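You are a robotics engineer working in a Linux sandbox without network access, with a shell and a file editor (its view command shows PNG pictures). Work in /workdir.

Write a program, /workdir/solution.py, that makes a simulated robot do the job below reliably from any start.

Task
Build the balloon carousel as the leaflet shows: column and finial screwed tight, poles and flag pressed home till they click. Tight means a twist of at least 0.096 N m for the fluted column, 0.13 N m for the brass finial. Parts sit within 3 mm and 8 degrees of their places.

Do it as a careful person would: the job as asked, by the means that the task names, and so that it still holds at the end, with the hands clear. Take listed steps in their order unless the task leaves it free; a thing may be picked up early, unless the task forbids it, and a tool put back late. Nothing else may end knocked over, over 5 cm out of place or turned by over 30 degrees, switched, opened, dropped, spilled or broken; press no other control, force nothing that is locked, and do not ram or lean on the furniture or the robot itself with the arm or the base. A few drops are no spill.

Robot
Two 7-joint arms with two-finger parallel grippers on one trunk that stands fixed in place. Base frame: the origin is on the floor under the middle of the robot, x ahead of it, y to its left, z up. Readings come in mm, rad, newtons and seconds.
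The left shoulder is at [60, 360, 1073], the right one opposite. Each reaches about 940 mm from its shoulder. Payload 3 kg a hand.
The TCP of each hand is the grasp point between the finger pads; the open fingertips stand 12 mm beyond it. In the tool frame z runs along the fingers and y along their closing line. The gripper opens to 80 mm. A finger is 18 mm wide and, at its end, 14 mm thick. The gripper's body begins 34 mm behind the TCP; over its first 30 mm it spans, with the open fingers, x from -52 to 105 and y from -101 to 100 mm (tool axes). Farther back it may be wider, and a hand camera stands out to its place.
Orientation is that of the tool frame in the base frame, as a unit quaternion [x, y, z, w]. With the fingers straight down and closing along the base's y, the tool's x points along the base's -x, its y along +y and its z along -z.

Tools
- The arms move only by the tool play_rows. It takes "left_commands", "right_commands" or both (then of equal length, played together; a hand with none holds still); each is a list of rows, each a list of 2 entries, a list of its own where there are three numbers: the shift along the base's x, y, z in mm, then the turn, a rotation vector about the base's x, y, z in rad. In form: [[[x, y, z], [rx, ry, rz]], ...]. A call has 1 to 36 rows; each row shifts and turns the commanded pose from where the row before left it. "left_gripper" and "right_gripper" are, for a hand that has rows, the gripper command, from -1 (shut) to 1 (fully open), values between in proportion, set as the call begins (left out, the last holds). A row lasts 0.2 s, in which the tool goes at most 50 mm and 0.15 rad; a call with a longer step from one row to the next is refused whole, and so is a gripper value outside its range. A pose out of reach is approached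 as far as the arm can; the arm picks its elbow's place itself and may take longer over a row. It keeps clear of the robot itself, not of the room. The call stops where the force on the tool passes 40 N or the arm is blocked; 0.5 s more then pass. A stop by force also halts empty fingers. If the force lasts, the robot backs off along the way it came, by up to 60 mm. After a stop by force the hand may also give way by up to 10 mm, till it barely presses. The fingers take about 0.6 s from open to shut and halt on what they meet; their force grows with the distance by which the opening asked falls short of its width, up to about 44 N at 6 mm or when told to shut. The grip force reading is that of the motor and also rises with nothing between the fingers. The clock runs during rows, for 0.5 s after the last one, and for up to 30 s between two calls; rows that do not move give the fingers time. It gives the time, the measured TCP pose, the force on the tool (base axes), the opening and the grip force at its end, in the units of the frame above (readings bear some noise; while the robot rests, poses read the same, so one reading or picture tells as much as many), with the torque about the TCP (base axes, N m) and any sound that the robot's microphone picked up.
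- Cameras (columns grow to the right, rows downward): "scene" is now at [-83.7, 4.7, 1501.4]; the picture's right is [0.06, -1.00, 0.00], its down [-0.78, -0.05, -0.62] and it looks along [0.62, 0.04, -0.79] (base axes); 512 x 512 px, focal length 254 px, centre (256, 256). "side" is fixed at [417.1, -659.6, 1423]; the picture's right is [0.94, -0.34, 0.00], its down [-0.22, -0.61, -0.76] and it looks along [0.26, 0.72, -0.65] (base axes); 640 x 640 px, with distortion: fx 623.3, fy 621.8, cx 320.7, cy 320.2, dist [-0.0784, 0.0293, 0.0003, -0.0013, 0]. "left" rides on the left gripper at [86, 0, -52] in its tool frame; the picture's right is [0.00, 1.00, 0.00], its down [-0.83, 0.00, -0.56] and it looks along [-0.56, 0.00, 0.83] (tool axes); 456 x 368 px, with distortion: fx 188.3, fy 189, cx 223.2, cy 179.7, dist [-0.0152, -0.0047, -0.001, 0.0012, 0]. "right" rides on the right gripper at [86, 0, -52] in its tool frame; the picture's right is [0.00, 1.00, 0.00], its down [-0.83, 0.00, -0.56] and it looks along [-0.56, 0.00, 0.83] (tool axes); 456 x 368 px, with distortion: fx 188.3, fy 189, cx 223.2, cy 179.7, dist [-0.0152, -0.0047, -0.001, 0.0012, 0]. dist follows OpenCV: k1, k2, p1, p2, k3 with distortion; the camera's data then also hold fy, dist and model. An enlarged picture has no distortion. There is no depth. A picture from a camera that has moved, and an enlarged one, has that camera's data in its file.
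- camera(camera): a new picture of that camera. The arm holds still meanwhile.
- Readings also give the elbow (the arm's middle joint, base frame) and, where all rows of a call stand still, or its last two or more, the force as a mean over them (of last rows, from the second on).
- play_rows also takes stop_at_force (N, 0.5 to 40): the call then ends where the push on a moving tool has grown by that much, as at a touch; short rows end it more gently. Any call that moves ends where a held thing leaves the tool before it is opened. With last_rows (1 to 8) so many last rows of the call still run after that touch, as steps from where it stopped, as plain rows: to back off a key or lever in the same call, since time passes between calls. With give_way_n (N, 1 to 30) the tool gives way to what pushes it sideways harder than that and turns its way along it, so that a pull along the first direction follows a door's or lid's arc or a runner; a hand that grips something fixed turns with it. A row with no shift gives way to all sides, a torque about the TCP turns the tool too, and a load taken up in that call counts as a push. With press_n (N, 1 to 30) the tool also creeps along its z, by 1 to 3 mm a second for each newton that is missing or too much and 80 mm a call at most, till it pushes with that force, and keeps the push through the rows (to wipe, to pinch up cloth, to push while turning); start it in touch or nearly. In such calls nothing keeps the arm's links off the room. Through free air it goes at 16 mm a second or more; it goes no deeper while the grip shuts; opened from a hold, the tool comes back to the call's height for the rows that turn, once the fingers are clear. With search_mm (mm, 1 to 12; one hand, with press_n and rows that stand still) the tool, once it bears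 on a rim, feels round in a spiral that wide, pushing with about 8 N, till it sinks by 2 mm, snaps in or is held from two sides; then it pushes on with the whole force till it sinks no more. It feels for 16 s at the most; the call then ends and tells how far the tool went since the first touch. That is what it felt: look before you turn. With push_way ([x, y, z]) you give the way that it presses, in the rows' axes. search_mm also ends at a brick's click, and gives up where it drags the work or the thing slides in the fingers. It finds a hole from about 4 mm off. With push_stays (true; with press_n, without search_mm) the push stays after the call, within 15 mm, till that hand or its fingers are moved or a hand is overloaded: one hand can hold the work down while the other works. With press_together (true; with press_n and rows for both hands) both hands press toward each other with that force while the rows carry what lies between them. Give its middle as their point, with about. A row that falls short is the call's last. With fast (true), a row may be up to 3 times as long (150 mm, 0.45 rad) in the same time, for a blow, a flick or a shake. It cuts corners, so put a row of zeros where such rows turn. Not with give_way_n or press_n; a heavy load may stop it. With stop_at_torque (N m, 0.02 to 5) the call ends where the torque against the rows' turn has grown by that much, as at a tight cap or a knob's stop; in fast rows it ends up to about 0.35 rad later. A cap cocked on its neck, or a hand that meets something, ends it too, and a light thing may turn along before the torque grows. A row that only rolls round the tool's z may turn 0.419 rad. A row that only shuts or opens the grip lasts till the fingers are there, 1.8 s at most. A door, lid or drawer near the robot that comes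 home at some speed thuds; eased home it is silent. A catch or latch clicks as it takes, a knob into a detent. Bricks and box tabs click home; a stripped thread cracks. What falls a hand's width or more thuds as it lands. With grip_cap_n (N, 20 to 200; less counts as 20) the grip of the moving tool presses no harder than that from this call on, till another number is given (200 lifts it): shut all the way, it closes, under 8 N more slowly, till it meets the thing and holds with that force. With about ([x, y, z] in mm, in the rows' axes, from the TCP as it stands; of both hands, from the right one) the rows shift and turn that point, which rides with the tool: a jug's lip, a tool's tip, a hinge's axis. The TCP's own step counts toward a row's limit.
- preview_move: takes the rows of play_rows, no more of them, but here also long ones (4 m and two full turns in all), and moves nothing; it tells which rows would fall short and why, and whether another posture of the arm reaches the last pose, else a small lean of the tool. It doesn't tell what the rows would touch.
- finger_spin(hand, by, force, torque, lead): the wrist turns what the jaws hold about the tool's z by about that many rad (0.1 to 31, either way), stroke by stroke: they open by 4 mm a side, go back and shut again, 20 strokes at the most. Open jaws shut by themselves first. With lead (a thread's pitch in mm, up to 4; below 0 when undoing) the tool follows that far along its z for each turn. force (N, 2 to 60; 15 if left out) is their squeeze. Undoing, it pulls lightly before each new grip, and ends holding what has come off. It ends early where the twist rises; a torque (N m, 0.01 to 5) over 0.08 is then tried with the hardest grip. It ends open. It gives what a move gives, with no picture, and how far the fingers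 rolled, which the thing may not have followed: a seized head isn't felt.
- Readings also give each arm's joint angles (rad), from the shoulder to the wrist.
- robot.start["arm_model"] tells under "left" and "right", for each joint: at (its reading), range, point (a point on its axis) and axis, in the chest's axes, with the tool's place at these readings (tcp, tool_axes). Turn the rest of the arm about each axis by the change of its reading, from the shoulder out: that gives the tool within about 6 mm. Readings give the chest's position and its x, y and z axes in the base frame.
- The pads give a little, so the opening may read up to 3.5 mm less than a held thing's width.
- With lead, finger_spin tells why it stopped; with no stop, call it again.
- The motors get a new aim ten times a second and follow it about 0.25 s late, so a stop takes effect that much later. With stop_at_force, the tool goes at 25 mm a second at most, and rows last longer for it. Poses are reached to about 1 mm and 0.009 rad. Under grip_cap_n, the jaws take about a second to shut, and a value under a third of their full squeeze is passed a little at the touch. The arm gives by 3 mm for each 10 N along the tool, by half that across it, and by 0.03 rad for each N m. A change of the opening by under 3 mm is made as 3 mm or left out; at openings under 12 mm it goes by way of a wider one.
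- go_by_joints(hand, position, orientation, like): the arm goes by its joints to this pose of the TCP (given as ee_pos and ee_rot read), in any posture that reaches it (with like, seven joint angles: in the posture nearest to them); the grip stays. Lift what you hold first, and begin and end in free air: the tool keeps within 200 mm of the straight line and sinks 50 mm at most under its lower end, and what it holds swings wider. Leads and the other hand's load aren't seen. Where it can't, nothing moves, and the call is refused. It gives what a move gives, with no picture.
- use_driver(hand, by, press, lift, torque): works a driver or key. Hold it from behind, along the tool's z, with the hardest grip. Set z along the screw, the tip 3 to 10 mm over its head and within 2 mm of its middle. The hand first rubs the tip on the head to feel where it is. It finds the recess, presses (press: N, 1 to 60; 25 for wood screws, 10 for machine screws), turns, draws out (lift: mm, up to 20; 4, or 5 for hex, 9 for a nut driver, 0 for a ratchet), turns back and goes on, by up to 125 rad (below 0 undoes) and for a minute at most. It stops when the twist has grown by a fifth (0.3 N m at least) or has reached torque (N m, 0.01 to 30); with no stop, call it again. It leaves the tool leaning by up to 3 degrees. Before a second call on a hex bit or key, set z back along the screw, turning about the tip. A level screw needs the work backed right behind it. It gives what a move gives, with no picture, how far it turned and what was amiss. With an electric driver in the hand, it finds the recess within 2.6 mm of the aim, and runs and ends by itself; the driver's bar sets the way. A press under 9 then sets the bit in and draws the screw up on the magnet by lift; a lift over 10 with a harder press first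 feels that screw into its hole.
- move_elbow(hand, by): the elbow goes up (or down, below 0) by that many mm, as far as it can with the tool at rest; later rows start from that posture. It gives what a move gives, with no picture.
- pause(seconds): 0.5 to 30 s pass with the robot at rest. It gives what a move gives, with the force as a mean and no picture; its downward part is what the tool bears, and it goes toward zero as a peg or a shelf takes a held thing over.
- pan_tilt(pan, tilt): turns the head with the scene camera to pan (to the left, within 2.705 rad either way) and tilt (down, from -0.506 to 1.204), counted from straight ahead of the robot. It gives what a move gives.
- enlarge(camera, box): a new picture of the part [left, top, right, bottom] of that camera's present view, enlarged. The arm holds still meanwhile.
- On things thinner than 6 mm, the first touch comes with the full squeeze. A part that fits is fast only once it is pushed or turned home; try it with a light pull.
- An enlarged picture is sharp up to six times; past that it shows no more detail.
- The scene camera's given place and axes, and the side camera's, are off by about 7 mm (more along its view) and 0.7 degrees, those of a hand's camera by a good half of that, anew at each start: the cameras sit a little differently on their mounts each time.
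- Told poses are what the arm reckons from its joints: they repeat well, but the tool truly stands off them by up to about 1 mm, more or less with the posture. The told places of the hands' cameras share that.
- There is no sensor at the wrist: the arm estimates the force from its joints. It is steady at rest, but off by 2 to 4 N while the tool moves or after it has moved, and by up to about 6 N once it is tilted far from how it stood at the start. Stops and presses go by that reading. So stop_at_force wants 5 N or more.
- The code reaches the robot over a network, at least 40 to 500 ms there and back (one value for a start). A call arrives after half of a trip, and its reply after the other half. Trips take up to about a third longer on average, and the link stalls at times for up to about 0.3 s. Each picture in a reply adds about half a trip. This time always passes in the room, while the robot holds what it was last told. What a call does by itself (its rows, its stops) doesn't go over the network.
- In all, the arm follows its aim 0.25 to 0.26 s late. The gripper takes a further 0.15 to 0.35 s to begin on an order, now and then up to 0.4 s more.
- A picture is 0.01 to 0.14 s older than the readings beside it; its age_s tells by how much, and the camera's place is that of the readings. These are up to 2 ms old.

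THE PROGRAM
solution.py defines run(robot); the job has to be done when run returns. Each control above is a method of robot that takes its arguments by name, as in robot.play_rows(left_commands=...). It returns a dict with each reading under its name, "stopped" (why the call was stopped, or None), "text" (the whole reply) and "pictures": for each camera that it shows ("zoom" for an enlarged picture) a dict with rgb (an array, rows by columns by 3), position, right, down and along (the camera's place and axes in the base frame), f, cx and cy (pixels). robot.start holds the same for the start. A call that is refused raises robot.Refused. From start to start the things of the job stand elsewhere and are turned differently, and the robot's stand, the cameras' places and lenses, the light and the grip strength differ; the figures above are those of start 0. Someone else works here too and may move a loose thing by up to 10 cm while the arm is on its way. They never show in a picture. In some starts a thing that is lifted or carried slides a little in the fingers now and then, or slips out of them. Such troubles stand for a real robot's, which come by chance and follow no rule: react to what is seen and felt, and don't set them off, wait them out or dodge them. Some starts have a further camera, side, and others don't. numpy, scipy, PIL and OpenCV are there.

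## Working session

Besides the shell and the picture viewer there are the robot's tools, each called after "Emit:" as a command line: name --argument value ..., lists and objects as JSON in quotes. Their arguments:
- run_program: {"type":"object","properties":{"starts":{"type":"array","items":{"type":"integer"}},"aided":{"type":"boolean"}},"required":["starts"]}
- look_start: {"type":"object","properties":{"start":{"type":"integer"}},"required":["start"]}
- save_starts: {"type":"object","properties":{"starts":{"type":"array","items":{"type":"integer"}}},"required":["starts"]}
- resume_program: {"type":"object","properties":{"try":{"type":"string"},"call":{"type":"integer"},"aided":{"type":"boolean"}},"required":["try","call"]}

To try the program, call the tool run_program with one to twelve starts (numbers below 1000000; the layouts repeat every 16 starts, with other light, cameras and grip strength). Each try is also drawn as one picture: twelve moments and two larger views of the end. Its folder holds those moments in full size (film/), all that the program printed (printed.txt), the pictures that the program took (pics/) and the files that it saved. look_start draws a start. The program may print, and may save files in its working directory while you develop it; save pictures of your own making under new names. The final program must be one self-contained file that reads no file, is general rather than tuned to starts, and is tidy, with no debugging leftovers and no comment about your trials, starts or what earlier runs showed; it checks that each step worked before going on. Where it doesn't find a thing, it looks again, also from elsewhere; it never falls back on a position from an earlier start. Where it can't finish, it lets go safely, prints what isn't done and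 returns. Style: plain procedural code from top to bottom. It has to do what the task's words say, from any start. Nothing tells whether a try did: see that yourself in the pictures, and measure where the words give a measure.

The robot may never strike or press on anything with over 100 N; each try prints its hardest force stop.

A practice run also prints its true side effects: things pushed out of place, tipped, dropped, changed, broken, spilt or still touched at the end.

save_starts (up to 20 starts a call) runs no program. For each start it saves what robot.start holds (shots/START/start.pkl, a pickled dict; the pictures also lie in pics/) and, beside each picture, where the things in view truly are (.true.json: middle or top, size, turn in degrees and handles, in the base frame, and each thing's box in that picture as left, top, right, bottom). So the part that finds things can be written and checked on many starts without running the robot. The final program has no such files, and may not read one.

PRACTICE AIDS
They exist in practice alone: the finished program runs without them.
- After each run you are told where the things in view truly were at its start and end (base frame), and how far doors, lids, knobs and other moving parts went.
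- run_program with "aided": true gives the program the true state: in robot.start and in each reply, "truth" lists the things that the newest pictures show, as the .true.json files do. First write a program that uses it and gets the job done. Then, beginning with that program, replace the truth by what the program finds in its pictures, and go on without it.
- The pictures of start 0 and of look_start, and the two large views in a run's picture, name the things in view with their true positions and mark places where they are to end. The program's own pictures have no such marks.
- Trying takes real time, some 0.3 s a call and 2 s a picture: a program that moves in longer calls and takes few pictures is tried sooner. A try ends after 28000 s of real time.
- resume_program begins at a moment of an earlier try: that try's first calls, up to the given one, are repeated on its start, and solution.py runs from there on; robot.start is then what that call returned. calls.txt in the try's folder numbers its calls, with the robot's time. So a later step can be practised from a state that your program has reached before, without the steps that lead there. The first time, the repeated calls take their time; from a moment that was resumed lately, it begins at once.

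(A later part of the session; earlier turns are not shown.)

Emit:
run_program --starts '[101,103,104,105,106,107,108,109,110,111,112,113]'

```text
start 101: the program ran to its end; ended at 1163 s after 598 calls; force stops 0; side effects: none; picture: runs/050_start101/film.png
truly, at the start (base frame, mm): carousel base middle [720.0, -30.0, 747.0], turned -89.0 degrees; little balloon middle [622.0, -320.0, 745.0], turned -166.0 degrees; little balloon middle [544.0, -144.0, 745.0], turned 177.0 degrees; little balloon middle [544.0, -261.0, 745.0], turned 129.0 degrees; little balloon middle [854.0, -220.0, 732.0], turned -86.0 degrees; striped canopy middle [658.0, 207.0, 739.0], turned 14.0 degrees; fluted column middle [801.0, 221.0, 803.0], turned -85.0 degrees; brass pole middle [623.0, -170.0, 788.0], turned -91.0 degrees; brass pole middle [683.0, -171.0, 788.0], turned -91.0 degrees; brass pole middle [743.0, -172.0, 788.0], turned -91.0 degrees; brass pole middle [803.0, -173.0, 788.0], turned -91.0 degrees; brass finial middle [805.0, 156.0, 734.0], turned -117.0 degrees; little flag middle [883.0, 276.0, 726.0], turned 82.0 degrees; peg board middle [796.0, 276.0, 732.0], turned -85.0 degrees; carousel parts board middle [713.0, -204.0, 738.0], turned -91.0 degrees; straw hat brim middle [650.0, -480.0, 729.0], turned -78.0 degrees
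truly, at the end (base frame, mm): carousel base middle [703.0, -19.0, 747.0], turned -123.0 degrees; little balloon middle [659.0, -29.0, 805.0], turned -142.0 degrees; little balloon middle [693.0, 25.0, 805.0], turned 90.0 degrees; little balloon middle [713.0, -65.0, 805.0], turned -57.0 degrees; little balloon middle [748.0, -9.0, 805.0], turned 172.0 degrees; striped canopy middle [704.0, -19.0, 873.0], turned -33.0 degrees; fluted column middle [703.0, -19.0, 832.0], turned -133.0 degrees; brass pole middle [658.0, -29.0, 812.0], turned 18.0 degrees; brass pole middle [748.0, -10.0, 812.0], turned -91.0 degrees; brass pole middle [713.0, -64.0, 812.0], turned -179.0 degrees; brass pole middle [694.0, 25.0, 812.0], turned 43.0 degrees; brass finial middle [703.0, -19.0, 906.0], turned -166.0 degrees; little flag middle [709.0, -23.0, 931.0], turned -31.0 degrees
The carousel is built.
real 1724 cpu 118

start 103: the program ran to its end; ended at 949 s after 540 calls; force stops 0; side effects: none; picture: runs/050_start103/film.png
truly, at the start (base frame, mm): carousel base middle [670.0, -9.0, 747.0], turned 127.0 degrees; little balloon middle [567.0, -269.0, 745.0], turned 70.0 degrees; little balloon middle [720.0, -297.0, 745.0], turned 84.0 degrees; little balloon middle [540.0, -175.0, 745.0], turned 9.0 degrees; little balloon middle [842.0, -122.0, 745.0], turned 142.0 degrees; striped canopy middle [636.0, 177.0, 739.0], turned -16.0 degrees; fluted column middle [794.0, 205.0, 803.0], turned -78.0 degrees; brass pole middle [637.0, -161.0, 788.0], turned -94.0 degrees; brass pole middle [697.0, -165.0, 788.0], turned -94.0 degrees; brass pole middle [757.0, -169.0, 788.0], turned -94.0 degrees; brass pole middle [817.0, -172.0, 788.0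], turned -94.0 degrees; brass finial middle [703.0, 400.0, 734.0], turned 134.0 degrees; little flag middle [689.0, 311.0, 725.0], turned 87.0 degrees; carousel parts board middle [725.0, -199.0, 738.0], turned -94.0 degrees; peg board middle [782.0, 259.0, 732.0], turned -78.0 degrees; straw hat brim middle [650.0, -480.0, 729.0], turned -78.0 degrees
truly, at the end (base frame, mm): carousel base middle [670.0, -10.0, 747.0], turned 98.0 degrees; little balloon middle [633.0, 18.0, 805.0], turned 49.0 degrees; little balloon middle [698.0, 26.0, 805.0], turned -3.0 degrees; little balloon middle [642.0, -47.0, 805.0], turned -52.0 degrees; little balloon middle [706.0, -38.0, 805.0], turned -138.0 degrees; striped canopy middle [669.0, -10.0, 873.0], turned 8.0 degrees; fluted column middle [670.0, -10.0, 832.0], turned -121.0 degrees; brass pole middle [642.0, -47.0, 812.0], turned 92.0 degrees; brass pole middle [706.0, -38.0, 812.0], turned -145.0 degrees; brass pole middle [698.0, 26.0, 812.0], turned -53.0 degrees; brass pole middle [633.0, 18.0, 812.0], turned -107.0 degrees; brass finial middle [670.0, -10.0, 906.0], turned 38.0 degrees; little flag middle [670.0, -17.0, 931.0], turned -85.0 degrees
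The carousel is built.
real 1441 cpu 95

start 104: the program ran to its end; ended at 995 s after 573 calls; force stops 0; side effects: none; picture: runs/050_start104/film.png
truly, at the start (base frame, mm): carousel base middle [745.0, -24.0, 747.0], turned 37.0 degrees; little balloon middle [577.0, -367.0, 745.0], turned -93.0 degrees; little balloon middle [679.0, -156.0, 745.0], turned 140.0 degrees; little balloon middle [660.0, -384.0, 745.0], turned 26.0 degrees; little balloon middle [774.0, -158.0, 745.0], turned -134.0 degrees; striped canopy middle [604.0, 193.0, 739.0], turned -25.0 degrees; fluted column middle [777.0, 205.0, 803.0], turned -84.0 degrees; brass pole middle [599.0, -229.0, 788.0], turned -89.0 degrees; brass pole middle [659.0, -227.0, 788.0], turned -89.0 degrees; brass pole middle [719.0, -226.0, 788.0], turned -89.0 degrees; brass pole middle [779.0, -225.0, 788.0], turned -89.0 degrees; brass finial middle [763.0, 363.0, 736.0], turned 16.0 degrees; little flag middle [724.0, 188.0, 725.0], turned 133.0 degrees; carousel parts board middle [689.0, -259.0, 738.0], turned -89.0 degrees; straw hat brim middle [650.0, -530.0, 729.0], turned -78.0 degrees; hat band middle [795.0, -480.0, 726.0], turned -90.0 degrees
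truly, at the end (base frame, mm): carousel base middle [606.0, -43.0, 747.0], turned 26.0 degrees; little balloon middle [563.0, -28.0, 805.0], turned -110.0 degrees; little balloon middle [621.0, 1.0, 805.0], turned 80.0 degrees; little balloon middle [591.0, -87.0, 805.0], turned -178.0 degrees; little balloon middle [650.0, -58.0, 805.0], turned 76.0 degrees; striped canopy middle [606.0, -42.0, 873.0], turned -65.0 degrees; fluted column middle [606.0, -43.0, 832.0], turned -130.0 degrees; brass pole middle [563.0, -28.0, 812.0], turned -80.0 degrees; brass pole middle [621.0, 0.0, 812.0], turned -26.0 degrees; brass pole middle [649.0, -58.0, 812.0], turned -98.0 degrees; brass pole middle [591.0, -87.0, 812.0], turned 90.0 degrees; brass finial middle [606.0, -43.0, 906.0], turned 149.0 degrees; little flag middle [609.0, -49.0, 931.0], turned -67.0 degrees
The carousel is built.
real 1545 cpu 96

start 105: the program ran to its end; ended at 1079 s after 581 calls; force stops 0; side effects: none; picture: runs/050_start105/film.png
truly, at the start (base frame, mm): carousel base middle [719.0, 69.0, 747.0], turned 179.0 degrees; little balloon middle [861.0, -136.0, 745.0], turned -170.0 degrees; little balloon middle [801.0, -115.0, 745.0], turned -178.0 degrees; little balloon middle [551.0, -74.0, 745.0], turned -172.0 degrees; little balloon middle [687.0, -95.0, 745.0], turned -90.0 degrees; striped canopy middle [615.0, 258.0, 739.0], turned -14.0 degrees; fluted column middle [799.0, 219.0, 803.0], turned -97.0 degrees; brass pole middle [636.0, -203.0, 788.0], turned -98.0 degrees; brass pole middle [695.0, -211.0, 788.0], turned -98.0 degrees; brass pole middle [755.0, -219.0, 788.0], turned -98.0 degrees; brass pole middle [814.0, -227.0, 788.0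], turned -98.0 degrees; brass finial middle [694.0, 372.0, 734.0], turned 42.0 degrees; little flag middle [585.0, 100.0, 725.0], turned -124.0 degrees; carousel parts board middle [721.0, -247.0, 738.0], turned -98.0 degrees; straw hat brim middle [650.0, -480.0, 729.0], turned -78.0 degrees; hat band middle [795.0, -430.0, 726.0], turned -90.0 degrees
truly, at the end (base frame, mm): carousel base middle [686.0, 22.0, 747.0], turned 150.0 degrees; little balloon middle [642.0, 11.0, 805.0], turned 150.0 degrees; little balloon middle [675.0, 66.0, 805.0], turned -87.0 degrees; little balloon middle [698.0, -22.0, 805.0], turned 39.0 degrees; little balloon middle [730.0, 34.0, 805.0], turned -127.0 degrees; striped canopy middle [686.0, 23.0, 873.0], turned -30.0 degrees; fluted column middle [686.0, 22.0, 832.0], turned -137.0 degrees; brass pole middle [675.0, 67.0, 812.0], turned 40.0 degrees; brass pole middle [731.0, 34.0, 812.0], turned -73.0 degrees; brass pole middle [698.0, -22.0, 812.0], turned 177.0 degrees; brass pole middle [642.0, 11.0, 812.0], turned 11.0 degrees; brass finial middle [686.0, 22.0, 906.0], turned -35.0 degrees; little flag middle [692.0, 19.0, 931.0], turned -32.0 degrees
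The carousel is built.
real 1681 cpu 172

start 106: the program ran to its end; ended at 1007 s after 562 calls; force stops 0; side effects: none; picture: runs/050_start106/film.png
truly, at the start (base frame, mm): carousel base middle [697.0, -72.0, 747.0], turned 73.0 degrees; little balloon middle [553.0, -365.0, 745.0], turned -106.0 degrees; little balloon middle [658.0, 49.0, 745.0], turned 71.0 degrees; little balloon middle [760.0, -343.0, 745.0], turned 105.0 degrees; little balloon middle [677.0, -354.0, 745.0], turned -113.0 degrees; striped canopy middle [576.0, 174.0, 739.0], turned -42.0 degrees; fluted column middle [771.0, 199.0, 803.0], turned -66.0 degrees; brass pole middle [594.0, -214.0, 788.0], turned -87.0 degrees; brass pole middle [654.0, -211.0, 788.0], turned -87.0 degrees; brass pole middle [714.0, -208.0, 788.0], turned -87.0 degrees; brass pole middle [774.0, -204.0, 788.0], turned -87.0 degrees; brass finial middle [716.0, 205.0, 734.0], turned -23.0 degrees; little flag middle [696.0, 122.0, 725.0], turned 155.0 degrees; carousel parts board middle [685.0, -241.0, 738.0], turned -87.0 degrees; straw hat brim middle [650.0, -530.0, 729.0], turned -78.0 degrees; peg board middle [748.0, 249.0, 732.0], turned -66.0 degrees
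truly, at the end (base frame, mm): carousel base middle [654.0, -92.0, 747.0], turned 50.0 degrees; little balloon middle [608.0, -97.0, 805.0], turned -94.0 degrees; little balloon middle [651.0, -47.0, 805.0], turned -31.0 degrees; little balloon middle [659.0, -138.0, 805.0], turned -50.0 degrees; little balloon middle [700.0, -88.0, 805.0], turned -42.0 degrees; striped canopy middle [654.0, -92.0, 873.0], turned -39.0 degrees; fluted column middle [654.0, -92.0, 832.0], turned -112.0 degrees; brass pole middle [609.0, -97.0, 812.0], turned 6.0 degrees; brass pole middle [659.0, -138.0, 812.0], turned 180.0 degrees; brass pole middle [700.0, -88.0, 812.0], turned -71.0 degrees; brass pole middle [650.0, -47.0, 812.0], turned 48.0 degrees; brass finial middle [654.0, -92.0, 906.0], turned -93.0 degrees; little flag middle [660.0, -96.0, 931.0], turned -36.0 degrees
The carousel is built.
real 1652 cpu 144

start 107: the program ran to its end; ended at 1271 s after 657 calls; force stops 0; side effects: none; picture: runs/050_start107/film.png
truly, at the start (base frame, mm): carousel base middle [624.0, 30.0, 747.0], turned -94.0 degrees; little balloon middle [860.0, 56.0, 745.0], turned -12.0 degrees; little balloon middle [680.0, -108.0, 745.0], turned -54.0 degrees; little balloon middle [771.0, -46.0, 745.0], turned -39.0 degrees; little balloon middle [755.0, -127.0, 745.0], turned 163.0 degrees; striped canopy middle [602.0, 178.0, 739.0], turned 179.0 degrees; fluted column middle [774.0, 213.0, 803.0], turned -64.0 degrees; brass pole middle [614.0, -235.0, 788.0], turned -80.0 degrees; brass pole middle [673.0, -225.0, 788.0], turned -80.0 degrees; brass pole middle [732.0, -214.0, 788.0], turned -80.0 degrees; brass pole middle [791.0, -204.0, 788.0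], turned -80.0 degrees; brass finial middle [753.0, 405.0, 734.0], turned -35.0 degrees; little flag middle [733.0, 181.0, 726.0], turned -10.0 degrees; carousel parts board middle [708.0, -251.0, 738.0], turned -80.0 degrees; peg board middle [750.0, 263.0, 732.0], turned -64.0 degrees; straw hat brim middle [650.0, -480.0, 729.0], turned -78.0 degrees
truly, at the end (base frame, mm): carousel base middle [624.0, 34.0, 747.0], turned -105.0 degrees; little balloon middle [664.0, 57.0, 805.0], turned -105.0 degrees; little balloon middle [647.0, -5.0, 805.0], turned -80.0 degrees; little balloon middle [601.0, 74.0, 805.0], turned -32.0 degrees; little balloon middle [585.0, 12.0, 805.0], turned -101.0 degrees; striped canopy middle [625.0, 35.0, 873.0], turned 76.0 degrees; fluted column middle [624.0, 34.0, 832.0], turned -91.0 degrees; brass pole middle [584.0, 11.0, 812.0], turned 25.0 degrees; brass pole middle [647.0, -5.0, 812.0], turned -156.0 degrees; brass pole middle [664.0, 57.0, 812.0], turned -65.0 degrees; brass pole middle [601.0, 74.0, 812.0], turned 58.0 degrees; brass finial middle [624.0, 34.0, 906.0], turned -134.0 degrees; little flag middle [618.0, 36.0, 931.0], turned 168.0 degrees
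Looking again: the balloon blue is not where it was.
The carousel is built.
real 1883 cpu 179

start 108: the program ran to its end; ended at 1503 s after 873 calls; force stops 0; side effects: none; picture: runs/050_start108/film.png
truly, at the start (base frame, mm): carousel base middle [774.0, 94.0, 747.0], turned 61.0 degrees; little balloon middle [737.0, -281.0, 745.0], turned -122.0 degrees; little balloon middle [536.0, 128.0, 745.0], turned -23.0 degrees; little balloon middle [877.0, -226.0, 745.0], turned -54.0 degrees; little balloon middle [868.0, -163.0, 745.0], turned -112.0 degrees; striped canopy middle [638.0, 369.0, 739.0], turned 166.0 degrees; fluted column middle [790.0, 261.0, 803.0], turned -93.0 degrees; brass pole middle [615.0, -68.0, 788.0], turned -100.0 degrees; brass pole middle [674.0, -79.0, 788.0], turned -100.0 degrees; brass pole middle [733.0, -90.0, 788.0], turned -100.0 degrees; brass pole middle [792.0, -100.0, 788.0], turned -100.0 degrees; brass finial middle [851.0, 317.0, 734.0], turned -170.0 degrees; little flag middle [764.0, 444.0, 726.0], turned 37.0 degrees; carousel parts board middle [698.0, -116.0, 738.0], turned -100.0 degrees; straw hat brim middle [650.0, -430.0, 729.0], turned -78.0 degrees; hat band middle [795.0, -380.0, 726.0], turned -90.0 degrees
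truly, at the end (base frame, mm): carousel base middle [664.0, 68.0, 747.0], turned 32.0 degrees; little balloon middle [674.0, 112.0, 805.0], turned -87.0 degrees; little balloon middle [708.0, 58.0, 805.0], turned -107.0 degrees; little balloon middle [619.0, 78.0, 805.0], turned -90.0 degrees; little balloon middle [654.0, 23.0, 805.0], turned -59.0 degrees; striped canopy middle [665.0, 68.0, 873.0], turned -148.0 degrees; fluted column middle [664.0, 68.0, 832.0], turned 10.0 degrees; brass pole middle [619.0, 79.0, 812.0], turned 139.0 degrees; brass pole middle [674.0, 113.0, 812.0], turned -64.0 degrees; brass pole middle [709.0, 58.0, 812.0], turned -119.0 degrees; brass pole middle [654.0, 23.0, 812.0], turned 161.0 degrees; brass finial middle [664.0, 68.0, 906.0], turned 141.0 degrees; little flag middle [659.0, 64.0, 931.0], turned -145.0 degrees
Looking again: the base is not where it was.
Looking again: stopped (left hand): the held thing left the tool; the commanded pose is now the measured one.
Looking again: stopped in row 3 (left hand): the held thing left the tool; the commanded pose is now the measu
Looking again: stopped in row 4 (left hand): the held thing left the tool; the commanded pose is now the measu
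The carousel is built.
real 2068 cpu 152

start 109: the program ran to its end; ended at 991 s after 615 calls; force stops 0; side effects: none; picture: runs/050_start109/film.png
truly, at the start (base frame, mm): carousel base middle [711.0, 89.0, 747.0], turned 54.0 degrees; little balloon middle [537.0, 54.0, 745.0], turned 89.0 degrees; little balloon middle [775.0, -154.0, 763.0], turned -118.0 degrees; little balloon middle [653.0, -195.0, 745.0], turned 84.0 degrees; little balloon middle [821.0, -220.0, 745.0], turned -7.0 degrees; striped canopy middle [622.0, 418.0, 739.0], turned -50.0 degrees; fluted column middle [813.0, 329.0, 803.0], turned -72.0 degrees; brass pole middle [584.0, -92.0, 788.0], turned -81.0 degrees; brass pole middle [643.0, -83.0, 788.0], turned -81.0 degrees; brass pole middle [702.0, -73.0, 788.0], turned -81.0 degrees; brass pole middle [761.0, -64.0, 788.0], turned -81.0 degrees; brass finial middle [568.0, 261.0, 734.0], turned 21.0 degrees; little flag middle [668.0, 253.0, 726.0], turned -54.0 degrees; peg board middle [796.0, 381.0, 732.0], turned -72.0 degrees; hat block middle [720.0, -580.0, 749.0], turned -90.0 degrees; straw hat brim middle [650.0, -380.0, 729.0], turned -78.0 degrees
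truly, at the end (base frame, mm): carousel base middle [682.0, 62.0, 747.0], turned 20.0 degrees; little balloon middle [641.0, 81.0, 805.0], turned 76.0 degrees; little balloon middle [701.0, 104.0, 805.0], turned -179.0 degrees; little balloon middle [662.0, 20.0, 805.0], turned 84.0 degrees; little balloon middle [724.0, 43.0, 805.0], turned -73.0 degrees; striped canopy middle [683.0, 62.0, 873.0], turned -70.0 degrees; fluted column middle [682.0, 62.0, 832.0], turned -125.0 degrees; brass pole middle [641.0, 82.0, 812.0], turned 112.0 degrees; brass pole middle [702.0, 104.0, 812.0], turned -66.0 degrees; brass pole middle [724.0, 43.0, 812.0], turned -101.0 degrees; brass pole middle [663.0, 21.0, 812.0], turned 179.0 degrees; brass finial middle [682.0, 62.0, 906.0], turned -19.0 degrees; little flag middle [685.0, 56.0, 931.0], turned -68.0 degrees
The carousel is built.
real 1563 cpu 90

start 110: the program ran to its end; ended at 917 s after 500 calls; force stops 0; side effects: none; picture: runs/050_start110/film.png
truly, at the start (base frame, mm): carousel base middle [660.0, 58.0, 747.0], turned -24.0 degrees; little balloon middle [571.0, -63.0, 745.0], turned 177.0 degrees; little balloon middle [554.0, -225.0, 745.0], turned -167.0 degrees; little balloon middle [653.0, -246.0, 745.0], turned -143.0 degrees; little balloon middle [828.0, 118.0, 745.0], turned 43.0 degrees; striped canopy middle [654.0, 367.0, 739.0], turned -57.0 degrees; fluted column middle [822.0, 273.0, 803.0], turned -89.0 degrees; brass pole middle [647.0, -122.0, 788.0], turned -88.0 degrees; brass pole middle [707.0, -119.0, 788.0], turned -88.0 degrees; brass pole middle [767.0, -116.0, 788.0], turned -88.0 degrees; brass pole middle [826.0, -114.0, 788.0], turned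 -88.0 degrees; brass finial middle [831.0, 426.0, 734.0], turned -57.0 degrees; little flag middle [625.0, 191.0, 725.0], turned -159.0 degrees; peg board middle [822.0, 328.0, 732.0], turned -89.0 degrees; carousel parts board middle [738.0, -150.0, 738.0], turned -88.0 degrees; straw hat brim middle [650.0, -430.0, 729.0], turned -78.0 degrees
truly, at the end (base frame, mm): carousel base middle [659.0, 58.0, 747.0], turned -32.0 degrees; little balloon middle [614.0, 47.0, 805.0], turned -167.0 degrees; little balloon middle [648.0, 103.0, 805.0], turned 106.0 degrees; little balloon middle [669.0, 13.0, 805.0], turned 71.0 degrees; little balloon middle [704.0, 69.0, 805.0], turned -32.0 degrees; striped canopy middle [659.0, 58.0, 873.0], turned -123.0 degrees; fluted column middle [659.0, 58.0, 832.0], turned -112.0 degrees; brass pole middle [670.0, 13.0, 812.0], turned -167.0 degrees; brass pole middle [704.0, 69.0, 812.0], turned -95.0 degrees; brass pole middle [649.0, 103.0, 812.0], turned 49.0 degrees; brass pole middle [614.0, 48.0, 812.0], turned 25.0 degrees; brass finial middle [659.0, 58.0, 906.0], turned -109.0 degrees; little flag middle [665.0, 55.0, 931.0], turned -34.0 degrees
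The carousel is built.
real 1426 cpu 82

start 111: the program ran to its end; ended at 1180 s after 626 calls; force stops 0; side effects: none; picture: runs/050_start111/film.png
truly, at the start (base frame, mm): carousel base middle [737.0, 60.0, 747.0], turned -91.0 degrees; little balloon middle [723.0, -245.0, 763.0], turned 106.0 degrees; little balloon middle [601.0, 53.0, 745.0], turned -98.0 degrees; little balloon middle [561.0, -50.0, 745.0], turned -59.0 degrees; little balloon middle [769.0, -64.0, 745.0], turned -40.0 degrees; striped canopy middle [605.0, 323.0, 739.0], turned -35.0 degrees; fluted column middle [759.0, 248.0, 803.0], turned -96.0 degrees; brass pole middle [655.0, -173.0, 788.0], turned -81.0 degrees; brass pole middle [714.0, -164.0, 788.0], turned -81.0 degrees; brass pole middle [773.0, -155.0, 788.0], turned -81.0 degrees; brass pole middle [833.0, -146.0, 788.0], turned -81.0 degrees; brass finial middle [779.0, 200.0, 734.0], turned 153.0 degrees; little flag middle [544.0, 183.0, 726.0], turned -164.0 degrees; peg board middle [765.0, 303.0, 732.0], turned -96.0 degrees; carousel parts board middle [749.0, -191.0, 738.0], turned -81.0 degrees
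truly, at the end (base frame, mm): carousel base middle [696.0, 9.0, 747.0], turned -117.0 degrees; little balloon middle [652.0, -6.0, 805.0], turned 141.0 degrees; little balloon middle [681.0, 53.0, 805.0], turned 28.0 degrees; little balloon middle [710.0, -35.0, 805.0], turned 161.0 degrees; little balloon middle [739.0, 24.0, 805.0], turned -173.0 degrees; striped canopy middle [695.0, 9.0, 873.0], turned -26.0 degrees; fluted column middle [696.0, 9.0, 832.0], turned -142.0 degrees; brass pole middle [681.0, 52.0, 812.0], turned 41.0 degrees; brass pole middle [739.0, 23.0, 812.0], turned -52.0 degrees; brass pole middle [710.0, -35.0, 812.0], turned -147.0 degrees; brass pole middle [652.0, -6.0, 812.0], turned 32.0 degrees; brass finial middle [696.0, 9.0, 906.0], turned 35.0 degrees; little flag middle [702.0, 6.0, 931.0], turned -24.0 degrees
Looking again: stopped in row 4 (left hand): the held thing left the tool; the commanded pose is now the measu
Looking again: the finial is not where it was.
The carousel is built.
real 1746 cpu 140

start 112: the program ran to its end; ended at 1155 s after 606 calls; force stops 0; side effects: none; picture: runs/050_start112/film.png
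truly, at the start (base frame, mm): carousel base middle [713.0, -12.0, 747.0], turned -6.0 degrees; little balloon middle [729.0, -295.0, 745.0], turned -24.0 degrees; little balloon middle [895.0, -148.0, 745.0], turned 0.0 degrees; little balloon middle [621.0, -124.0, 745.0], turned 26.0 degrees; little balloon middle [665.0, -334.0, 745.0], turned 12.0 degrees; striped canopy middle [676.0, 194.0, 739.0], turned 123.0 degrees; fluted column middle [853.0, 217.0, 803.0], turned -90.0 degrees; brass pole middle [665.0, -178.0, 788.0], turned -90.0 degrees; brass pole middle [725.0, -178.0, 788.0], turned -90.0 degrees; brass pole middle [785.0, -178.0, 788.0], turned -90.0 degrees; brass pole middle [845.0, -178.0, 788.0], turned -90.0 degrees; brass finial middle [834.0, -14.0, 734.0], turned 165.0 degrees; little flag middle [810.0, 392.0, 726.0], turned 93.0 degrees; carousel parts board middle [755.0, -210.0, 738.0], turned -90.0 degrees; peg board middle [853.0, 272.0, 732.0], turned -90.0 degrees; straw hat brim middle [700.0, -480.0, 729.0], turned -78.0 degrees
truly, at the end (base frame, mm): carousel base middle [691.0, 17.0, 747.0], turned -19.0 degrees; little balloon middle [672.0, 58.0, 805.0], turned -7.0 degrees; little balloon middle [733.0, 36.0, 805.0], turned -16.0 degrees; little balloon middle [650.0, -3.0, 805.0], turned 40.0 degrees; little balloon middle [710.0, -25.0, 805.0], turned 145.0 degrees; striped canopy middle [691.0, 17.0, 873.0], turned 70.0 degrees; fluted column middle [691.0, 17.0, 832.0], turned -119.0 degrees; brass pole middle [711.0, -25.0, 812.0], turned -177.0 degrees; brass pole middle [733.0, 36.0, 812.0], turned -52.0 degrees; brass pole middle [671.0, 58.0, 812.0], turned 65.0 degrees; brass pole middle [650.0, -3.0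, 812.0], turned -48.0 degrees; brass finial middle [691.0, 17.0, 906.0], turned 127.0 degrees; little flag middle [689.0, 10.0, 931.0], turned -110.0 degrees
The carousel is built.
real 1687 cpu 108

start 113: the program ran to its end; ended at 1209 s after 718 calls; force stops 0; side effects: none; picture: runs/050_start113/film.png
truly, at the start (base frame, mm): carousel base middle [808.0, 82.0, 747.0], turned -2.0 degrees; little balloon middle [863.0, -84.0, 745.0], turned -3.0 degrees; little balloon middle [537.0, -3.0, 745.0], turned 125.0 degrees; little balloon middle [636.0, -94.0, 745.0], turned -64.0 degrees; little balloon middle [837.0, -305.0, 745.0], turned 149.0 degrees; striped canopy middle [687.0, 260.0, 739.0], turned 2.0 degrees; fluted column middle [800.0, 215.0, 803.0], turned -90.0 degrees; brass pole middle [620.0, -163.0, 788.0], turned -90.0 degrees; brass pole middle [680.0, -163.0, 788.0], turned -90.0 degrees; brass pole middle [740.0, -162.0, 788.0], turned -90.0 degrees; brass pole middle [800.0, -162.0, 788.0], turned -90.0 degrees; brass finial middle [689.0, 103.0, 734.0], turned -54.0 degrees; little flag middle [849.0, 270.0, 726.0], turned -120.0 degrees; carousel parts board middle [710.0, -194.0, 738.0], turned -90.0 degrees; straw hat brim middle [650.0, -480.0, 729.0], turned -78.0 degrees; hat band middle [795.0, -430.0, 726.0], turned -90.0 degrees
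truly, at the end (base frame, mm): carousel base middle [665.0, -1.0, 747.0], turned -13.0 degrees; little balloon middle [640.0, 37.0, 805.0], turned -33.0 degrees; little balloon middle [704.0, 23.0, 805.0], turned 171.0 degrees; little balloon middle [627.0, -26.0, 805.0], turned 27.0 degrees; little balloon middle [689.0, -41.0, 805.0], turned -62.0 degrees; striped canopy middle [665.0, -2.0, 873.0], turned -13.0 degrees; fluted column middle [665.0, -1.0, 832.0], turned -127.0 degrees; brass pole middle [641.0, 37.0, 812.0], turned -36.0 degrees; brass pole middle [704.0, 23.0, 812.0], turned -65.0 degrees; brass pole middle [690.0, -40.0, 812.0], turned -163.0 degrees; brass pole middle [626.0, -26.0, 812.0], turned 93.0 degrees; brass finial middle [665.0, -1.0, 906.0], turned -63.0 degrees; little flag middle [663.0, -8.0, 931.0], turned -105.0 degrees
Looking again: stopped (right hand): the held thing left the tool; the commanded pose is now the measured one.
Looking again: the pole 4 is not where it was.
The carousel is built.
real 1843 cpu 193
```

```bash
cd /workdir; ls src dev; wc -l src/*.py; diff -rq src /tmp/src_050; cut -c1-200 runs/050_start108/trace.txt | head -150
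```

```text
dev:
build.py
cal1.py
calls.py
data.py
ed.py
fake.py
kin0.py
lg.sh
lib0.py
lint.py
mont.py
shape_init.py
t_boards.py
t_bundle.py
t_cal.py
t_close.py
t_crop.py
t_find.py
t_head.py
t_map.py
t_mc.py
t_over.py
t_plan.py
t_roll.py
t_room.py
t_shape.py
t_shapefit.py
t_survey.py
vt.py
x_cal.py
x_close.py
x_go.py
x_probe.py
x_push.py
x_resume.py
x_trace.py

src:
a_head.py
b_parts.py
c_vision.py
d_find.py
e_arms.py
f_look.py
g_take.py
h_build.py
i_finish.py
   102 src/a_head.py
   133 src/b_parts.py
   311 src/c_vision.py
   345 src/d_find.py
   330 src/e_arms.py
   177 src/f_look.py
   437 src/g_take.py
   275 src/h_build.py
   194 src/i_finish.py
  2304 total
    26   28  find_base [16]  -> None 
    70   55  calibrate [26] left  -> <[774.   93.3 719.3] h106 t0.0> 
    70   55  calibrate [26] right  -> <[773.7  94.2 719.1] h106 t0.0> 
    70   55  search [16] canopy arr(368515, 3)  -> (<[637.7 367.9 719.5] h-59 t0.0>,0.78) 
    70   55  search [16] balloon red arr(368515, 3)  -> (<[ 736.4 -280.2  718.8] h-99 t0.0>,0.67) 
    70   55  search [16] balloon blue arr(368515, 3)  -> (<[536.5 127.  719.3] h56 t0.0>,0.61) 
    70   55  search [16] balloon yellow arr(368515, 3)  -> (<[ 876.6 -225.7  719.4] h-158 t0.0>,0.68) 
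    70   55  search [16] balloon green arr(368515, 3)  -> (<[ 867.6 -162.7  719.3] h-118 t0.0>,0.64) 
    70   55  search [16] column arr(879025, 3)  -> (<[789.4 260.1 732.7] h-174 t0.0>,0.70) 
    70   55  search [16] pole 1 arr(368515, 3)  -> (<[674.4 -78.6 726.8] h159 t0.0>,0.70) 
    70   55  search [16] pole 2 arr(368515, 3)  -> (<[733.  -89.1 726.8] h66 t0.0>,0.73) 
    70   55  search [16] pole 3 arr(368515, 3)  -> (<[792.4 -99.8 726.3] h83 t0.0>,0.74) 
    70   55  search [16] pole 4 arr(368515, 3)  -> (<[615.1 -67.5 726.9] h0 t0.0>,0.77) 
    70   55  search [16] finial arr(368515, 3)  -> (<[851.1 316.3 718.9] h-20 t0.0>,0.76) 
    70   55  search [16] flag arr(368515, 3)  -> (<[747.4 453.  727.8] h34 t100.4>,0.60) 
    70   55 take_stock 0  -> None 
      base <[773.8  93.8 719.2] h106 t0.0>
      canopy <[637.7 367.9 719.5] h-59 t0.0>
      balloon red <[ 736.4 -280.2  718.8] h-99 t0.0>
      balloon blue <[536.5 127.  719.3] h56 t0.0>
      balloon yellow <[ 876.6 -225.7  719.4] h-158 t0.0>
      balloon green <[ 867.6 -162.7  719.3] h-118 t0.0>
      column <[789.4 260.1 732.7] h-174 t0.0>
      finial <[851.1 316.3 718.9] h-20 t0.0>
      flag <[747.4 453.  727.8] h34 t100.4>
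      pole 1 <[674.4 -78.6 726.8] h159 t0.0>
      pole 2 <[733.  -89.1 726.8] h66 t0.0>
      pole 3 <[792.4 -99.8 726.3] h83 t0.0>
      pole 4 <[615.1 -67.5 726.9] h0 t0.0>
      levels [719.3, 719.1] wall 544 offs [array([ 1.3, -0.5, -1.7,  3.4,  1.5,  1. ]), array([-0.4, -0.9,  9.1,  1.1,  8.4,  1.5])]
   114   62    search [1] base arr(9261, 3)  -> (<[781.7  95.7 719.6] h-134 t0.0>,0.06) 
   114   62   locate [1] base  -> ! <[773.8  93.8 719.2] h106 t0.0>
   114   62  pick_up base {..}  -> ! {}
   114   62 bring_base_near   -> ! 
>>>>>> Looking again: the base is not where it was.
   119   65 back_off   -> None 
   150   95   base_turn [3] 3.14  -> 0.02 
   150   95  find_base [16]  -> None 
   150   95  search [16] canopy arr(368515, 3)  -> (<[637.8 367.8 719.5] h-59 t0.0>,0.79) 
   150   95  search [16] balloon red arr(368515, 3)  -> (<[ 736.3 -279.7  719.6] h164 t0.0>,0.63) 
   150   95  search [16] balloon blue arr(368515, 3)  -> (<[536.9 127.5 719.4] h-22 t0.0>,0.39) 
   150   95  search [16] balloon yellow arr(368515, 3)  -> (<[ 876.2 -225.6  719.9] h24 t0.0>,0.67) 
   150   95  search [16] balloon green arr(368515, 3)  -> (<[ 867.5 -162.5  719.5] h130 t0.0>,0.62) 
   150   95  search [16] column arr(879025, 3)  -> (<[789.2 259.7 732.7] h154 t0.0>,0.72) 
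   150   95  search [16] pole 1 arr(368515, 3)  -> (<[733.  -89.2 727. ] h-40 t0.1>,0.68) 
   150   95  search [16] pole 2 arr(368515, 3)  -> (<[673.9 -78.5 727.1] h42 t0.0>,0.65) 
   150   95  search [16] pole 3 arr(368515, 3)  -> (<[792.  -99.8 726.6] h-51 t0.1>,0.69) 
   150   95  search [16] pole 4 arr(368515, 3)  -> (<[615. -68. 727.] h-117 t0.1>,0.62) 
   150   95  search [16] finial arr(368515, 3)  -> (<[849.9 315.3 720. ] h20 t0.0>,0.68) 
   150   95  search [16] flag arr(368515, 3)  -> (<[746.9 452.2 729. ] h36 t103.6>,0.62) 
   180  100  search [20] balloon blue arr(368515, 3)  -> (<[536.1 127.  718.9] h-33 t0.0>,0.59) 
   180  100 take_stock 1  -> None 
      base <[795.8 150.6 719.4] h107 t0.0>
      canopy <[637.8 367.8 719.5] h-59 t0.0>
      balloon red <[ 736.3 -279.7  719.6] h164 t0.0>
      balloon yellow <[ 876.2 -225.6  719.9] h24 t0.0>
      balloon green <[ 867.5 -162.5  719.5] h130 t0.0>
      column <[789.2 259.7 732.7] h154 t0.0>
      finial <[849.9 315.3 720. ] h20 t0.0>
      flag <[746.9 452.2 729. ] h36 t103.6>
      balloon blue <[536.1 127.  718.9] h-33 t0.0>
      pole 1 <[733.  -89.2 727. ] h-40 t0.1>
      pole 2 <[673.9 -78.5 727.1] h42 t0.0>
      pole 3 <[792.  -99.8 726.6] h-51 t0.1>
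      pole 4 <[615. -68. 727.] h-117 t0.1>
      levels [719.3, 719.1] wall 544 offs [array([ 1.3, -0.5, -1.7,  3.4,  1.5,  1. ]), array([-0.4, -0.9,  9.1,  1.1,  8.4,  1.5])]
   200  104   locate [1] base  -> 0.69 <[796.1 150.9 718.9] h107 t0.0>
   208  109   lower left 38.76  -> -0.34 z [796.7 150.8 777. ] F [-2.3, -0.6, 0.5] op 20.9 clicked False
   210  110  pick_up base {..}  -> True left w 7.4 slant 23 <[-23.1  -0.   53.2] h-78 t157.0>
   222  116   base_turn [1] 0.60  -> -0.32 
   222  116   fit [1] base <[667.2  70.6 719.3] h107 t0.0> [1] [6] riders=[0] -> (<[667.1  70.7 719.2] h108 t0.1>,0.54) 
   222  116   fit [1] base <[667.2  70.6 719.3] h89 t0.0> [1] [6] riders=[0] -> (<[667.1  70.6 719.1] h89 t0.1>,0.87) 
   222  116  look_at_base left  -> True <[667.1  70.6 719.1] h89 t0.0>
   222  116 bring_base_near   -> None 
   222  116 clear_the_way   -> None 
   229  120   locate [1] column  -> 1.70 <[789.4 261.1 733.4] h154 t0.0>
   236  122   lower left 55.96  -> -0.64 z [789.4 261.8 848.8] F [-1.4, 1.1, 0.1] op 18.4 clicked False
   237  123  pick_up column {..}  -> True left w 5.2 slant 0 <[  0.   -0.  115.9] h-35 t180.0>
   244  126   carry {..}  -> 12 
   244  127    fit_load {..} False  -> (<[667.   70.5 788.8] h-91 t0.3>,0.82) 
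   244  127   look_at_load   -> None <[ -0.3  -0.1 116.6] h-35 t179.7><[667.2  71.2 788.2] h-91 t0.3>
   244  128     base_turn [1] 0.60  -> 0.00 
   244  128     fit [1] base <[667.4  70.6 719.3] h89 t0.0> [1] [6] riders=[0] -> (<[667.3  70.4 719.6] h89 t0.0>,0.90) 
   244  128    look_at_base left  -> True <[667.3  70.4 719.6] h89 t0.0>
   244  128   look_at_seat [ 0.  0. 42.]  -> [667.27  70.44 761.59] 
   252  133   lower left 17.14 6  -> 4.34 z [667.1  70.4 881. ] F [-2.1, 0.0, 0.0] op 5.2 clicked False
   252  134    fit_load {..} False  -> (<[667.1  70.  764.9] h-91 t0.3>,0.84) 
   252  134   look_at_load   -> None <[ -1.    0.1 116.4] h-35 t179.4><[667.3  70.8 764.6] h-91 t0.3>
   256  136  put_on column  -> None 
   256  137     base_turn [1] 0.60  -> 0.00 
   256  137     fit [1] base <[667.6  70.4 719.3] h89 t0.0> [1] [6] riders=[0] -> (<[667.5  70.4 719.5] h89 t0.0>,0.90) 
   256  137    look_at_base left  -> True <[667.5  70.4 719.5] h89 t0.0>
   256  138    fit [1] column <[667.5  70.4 764. ] h-91 t0.0> [1] [6] pivot=0 -> (<[667.4  70.4 766.2] h-91 t0.7>,0.82) 
   256  138   gauge left column  -> True 
   256  138  inspect left column  -> None <[ 0.   0.  46.6] h-180 t0.0>
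   260  141     base_turn [1] 0.60  -> 0.00 
   260  141     fit [1] base <[667.2  70.4 719.3] h89 t0.0> [1] [6] riders=[0] -> (<[667.2  70.3 719.5] h89 t0.0>,0.88) 
   260  141    look_at_base left  -> True <[667.2  70.3 719.5] h89 t0.0>
   260  142    fit [1] column <[667.2  70.6 764.2] h-91 t0.0> [1] [6] pivot=0 -> (<[667.2  70.6 764.8] h-91 t0.1>,0.81) 
   260  142   gauge left column  -> True 
   260  143    fit [1] column <[667.1  70.5 764.8] h-91 t0.0> [1] [6] reaches=(1.50,1,0.60,0.40) -> (<[667.   70.6 764.7] h-91 t0.0>,0.74) 
   260  143   look_at_tip left column  -> [667.04  70.62 903.72] 
   270  146   lower left 59.70  -> 0.40 z [666.7  70.9 869.9] F [-1.9, 0.3, 1.3] op 37.3 clicked False
   271  147  come_down_on column swing=-2.40 -> left 
            *** 148 finger_spin ['313.0', 'fingers rolled: 13.003']
            *** 154 finger_spin ['350.9', 'fingers rolled: 5.585', 'stopped: the twist at the wrist rose to the torque asked for']
   357  157  run_down left column  -> None 
   372  169  tighten left column  -> 0.21 
   375  172     base_turn [1] 0.60  -> -0.10 
   375  172     fit [1] base <[667.2  70.3 719.3] h89 t0.0> [1] [6] riders=[0] -> (<[667.1  70.5 719.6] h89 t0.0>,0.63) 
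   375  172     fit [1] base <[667.2  70.3 719.3] h83 t0.0> [1] [6] riders=[0] -> (<[667.1  70.4 719.5] h83 t0.0>,0.87) 
   375  172    look_at_base left  -> True <[667.1  70.4 719.5] h83 t0.0>
   375  173    fit [1] column <[667.2  70.5 760.5] h-97 t0.0> [1] [6] pivot=0 -> (<[667.1  70.5 762.9] h-97 t0.7>,0.80) 
   375  173   gauge left column  -> True 
   375  173  inspect left column  -> None <[ 0.   0.  43.4] h-180 t0.0>
   375  173 fit_part column  -> None 
   390  180   locate [1] pole 1  -> 1.20 <[733.2 -88.8 725.9] h-40 t0.0>
   399  185   lower right 44.61  -> 0.11 z [733.2 -89.4 836. ] F [-0.6, 0.1, 3.3] op 18.4 clicked False
   400  186  pick_up pole 1 {..}  -> True right w 5.4 slant 0 <[  0.    0.  110.1] h-110 t180.0>
   405  189   carry {..}  -> 87 
   405  190    fit_load {..} False  -> (<[713.   66.8 777.6] h-52 t0.7>,0.80) 
   405  190   look_at_load   -> None <[ -0.9   0.1 109.7] h-110 t179.6><[713.2  66.4 777.5] h-52 t0.6>
   405  191     base_turn [1] 0.60  -> 0.00 
   405  191     fit [1] base <[667.5  71.5 719.1] h83 t0.0> [1] [6] riders=[0] -> (<[667.5  71.6 719.1] h83 t0.0>,0.89) 
   405  191    look_at_base right  -> True <[667.5  71.6 719.1] h83 t0.0>
   405  191   look_at_seat [  0. -46.  31.]  -> [713.12  65.98 750.1 ] 
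   412  195   lower right 16.70 6  -> 2.90 z [712.7  66.5 861.2] F [0.4, 0.1, 5.9] op 5.4 clicked False
   412  196    fit_load {..} False  -> (<[712.9  66.7 751.3] h-52 t0.3>,0.81) 
   412  196   look_at_load   -> None <[ -1.3  -0.1 109.7] h-110 t179.4><[713.3  66.2 751.5] h-52 t0.3>
            *** 198 play_rows ['heard: snap']
   418  198   press right  -> None z [712.8  65.6 859.9] F [-1.2, -2.4, 17.7] op 5.4 clicked True
   422  200  put_on pole 1  -> None 
   422  201     base_turn [1] 0.60  -> 0.00 
   422  201     fit [1] base <[667.1  71.6 719.1] h83 t0.0> [1] [6] riders=[1] -> (<[667.2  71.7 719.3] h83 t0.0>,0.85) 
   422  201    look_at_base right  -> True <[667.2  71.7 719.3] h83 t0.0>
   422  202    fit [1] pole <[712.9  66.2 749.9] h-52 t0.0> [1] [6] pivot=0 -> (<[712.8  66.3 749.2] h-52 t0.6>,0.88) 
   422  202   gauge right pole 1  -> True 
   422  202  inspect right pole 1  -> None <[  0. -46.  31.] h-135 t0.0>
   422  202 fit_part pole 1  -> None 
   428  207   locate [1] pole 2  -> 1.32 <[674.4 -78.1 725.9] h42 t0.1>
   437  212   lower right 44.40  -> -0.20 z [674.5 -77.9 835.7] F [-0.1, 0.4, 2.6] op 18.4 clicked True
   439  213  pick_up pole 2 {..}  -> True right w 5.4 slant 0 <[  0.  -0. 110.] h152 t180.0>
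   445  216   carry {..}  -> 0 
   445  217    fit_load {..} False  -> (<[672.7 118.  777.8] h83 t0.4>,0.83) 
   445  217   look_at_load   -> None <[ -0.3   0.1 109.5] h152 t179.8><[673.3 117.8 778.4] h83 t0.4>
   445  218     base_turn [1] 0.60  -> 0.00 
   445  218     fit [1] base <[666.9  71.7 719.1] h83 t0.0> [1] [6] riders=[1] -> (<[666.8  71.8 719.1] h83 t0.0>,0.85) 
   445  218    look_at_base right  -> True <[666.8  71.8 719.1] h83 t0.0>
   445  218   look_at_seat [46.  0. 31.]  -> [672.49 117.43 750.13] 
   454  224   lower right 17.05 6  -> 2.75 z [673.3 117.  860.9] F [0.0, -0.7, 6.7] op 5.4 clicked False
```

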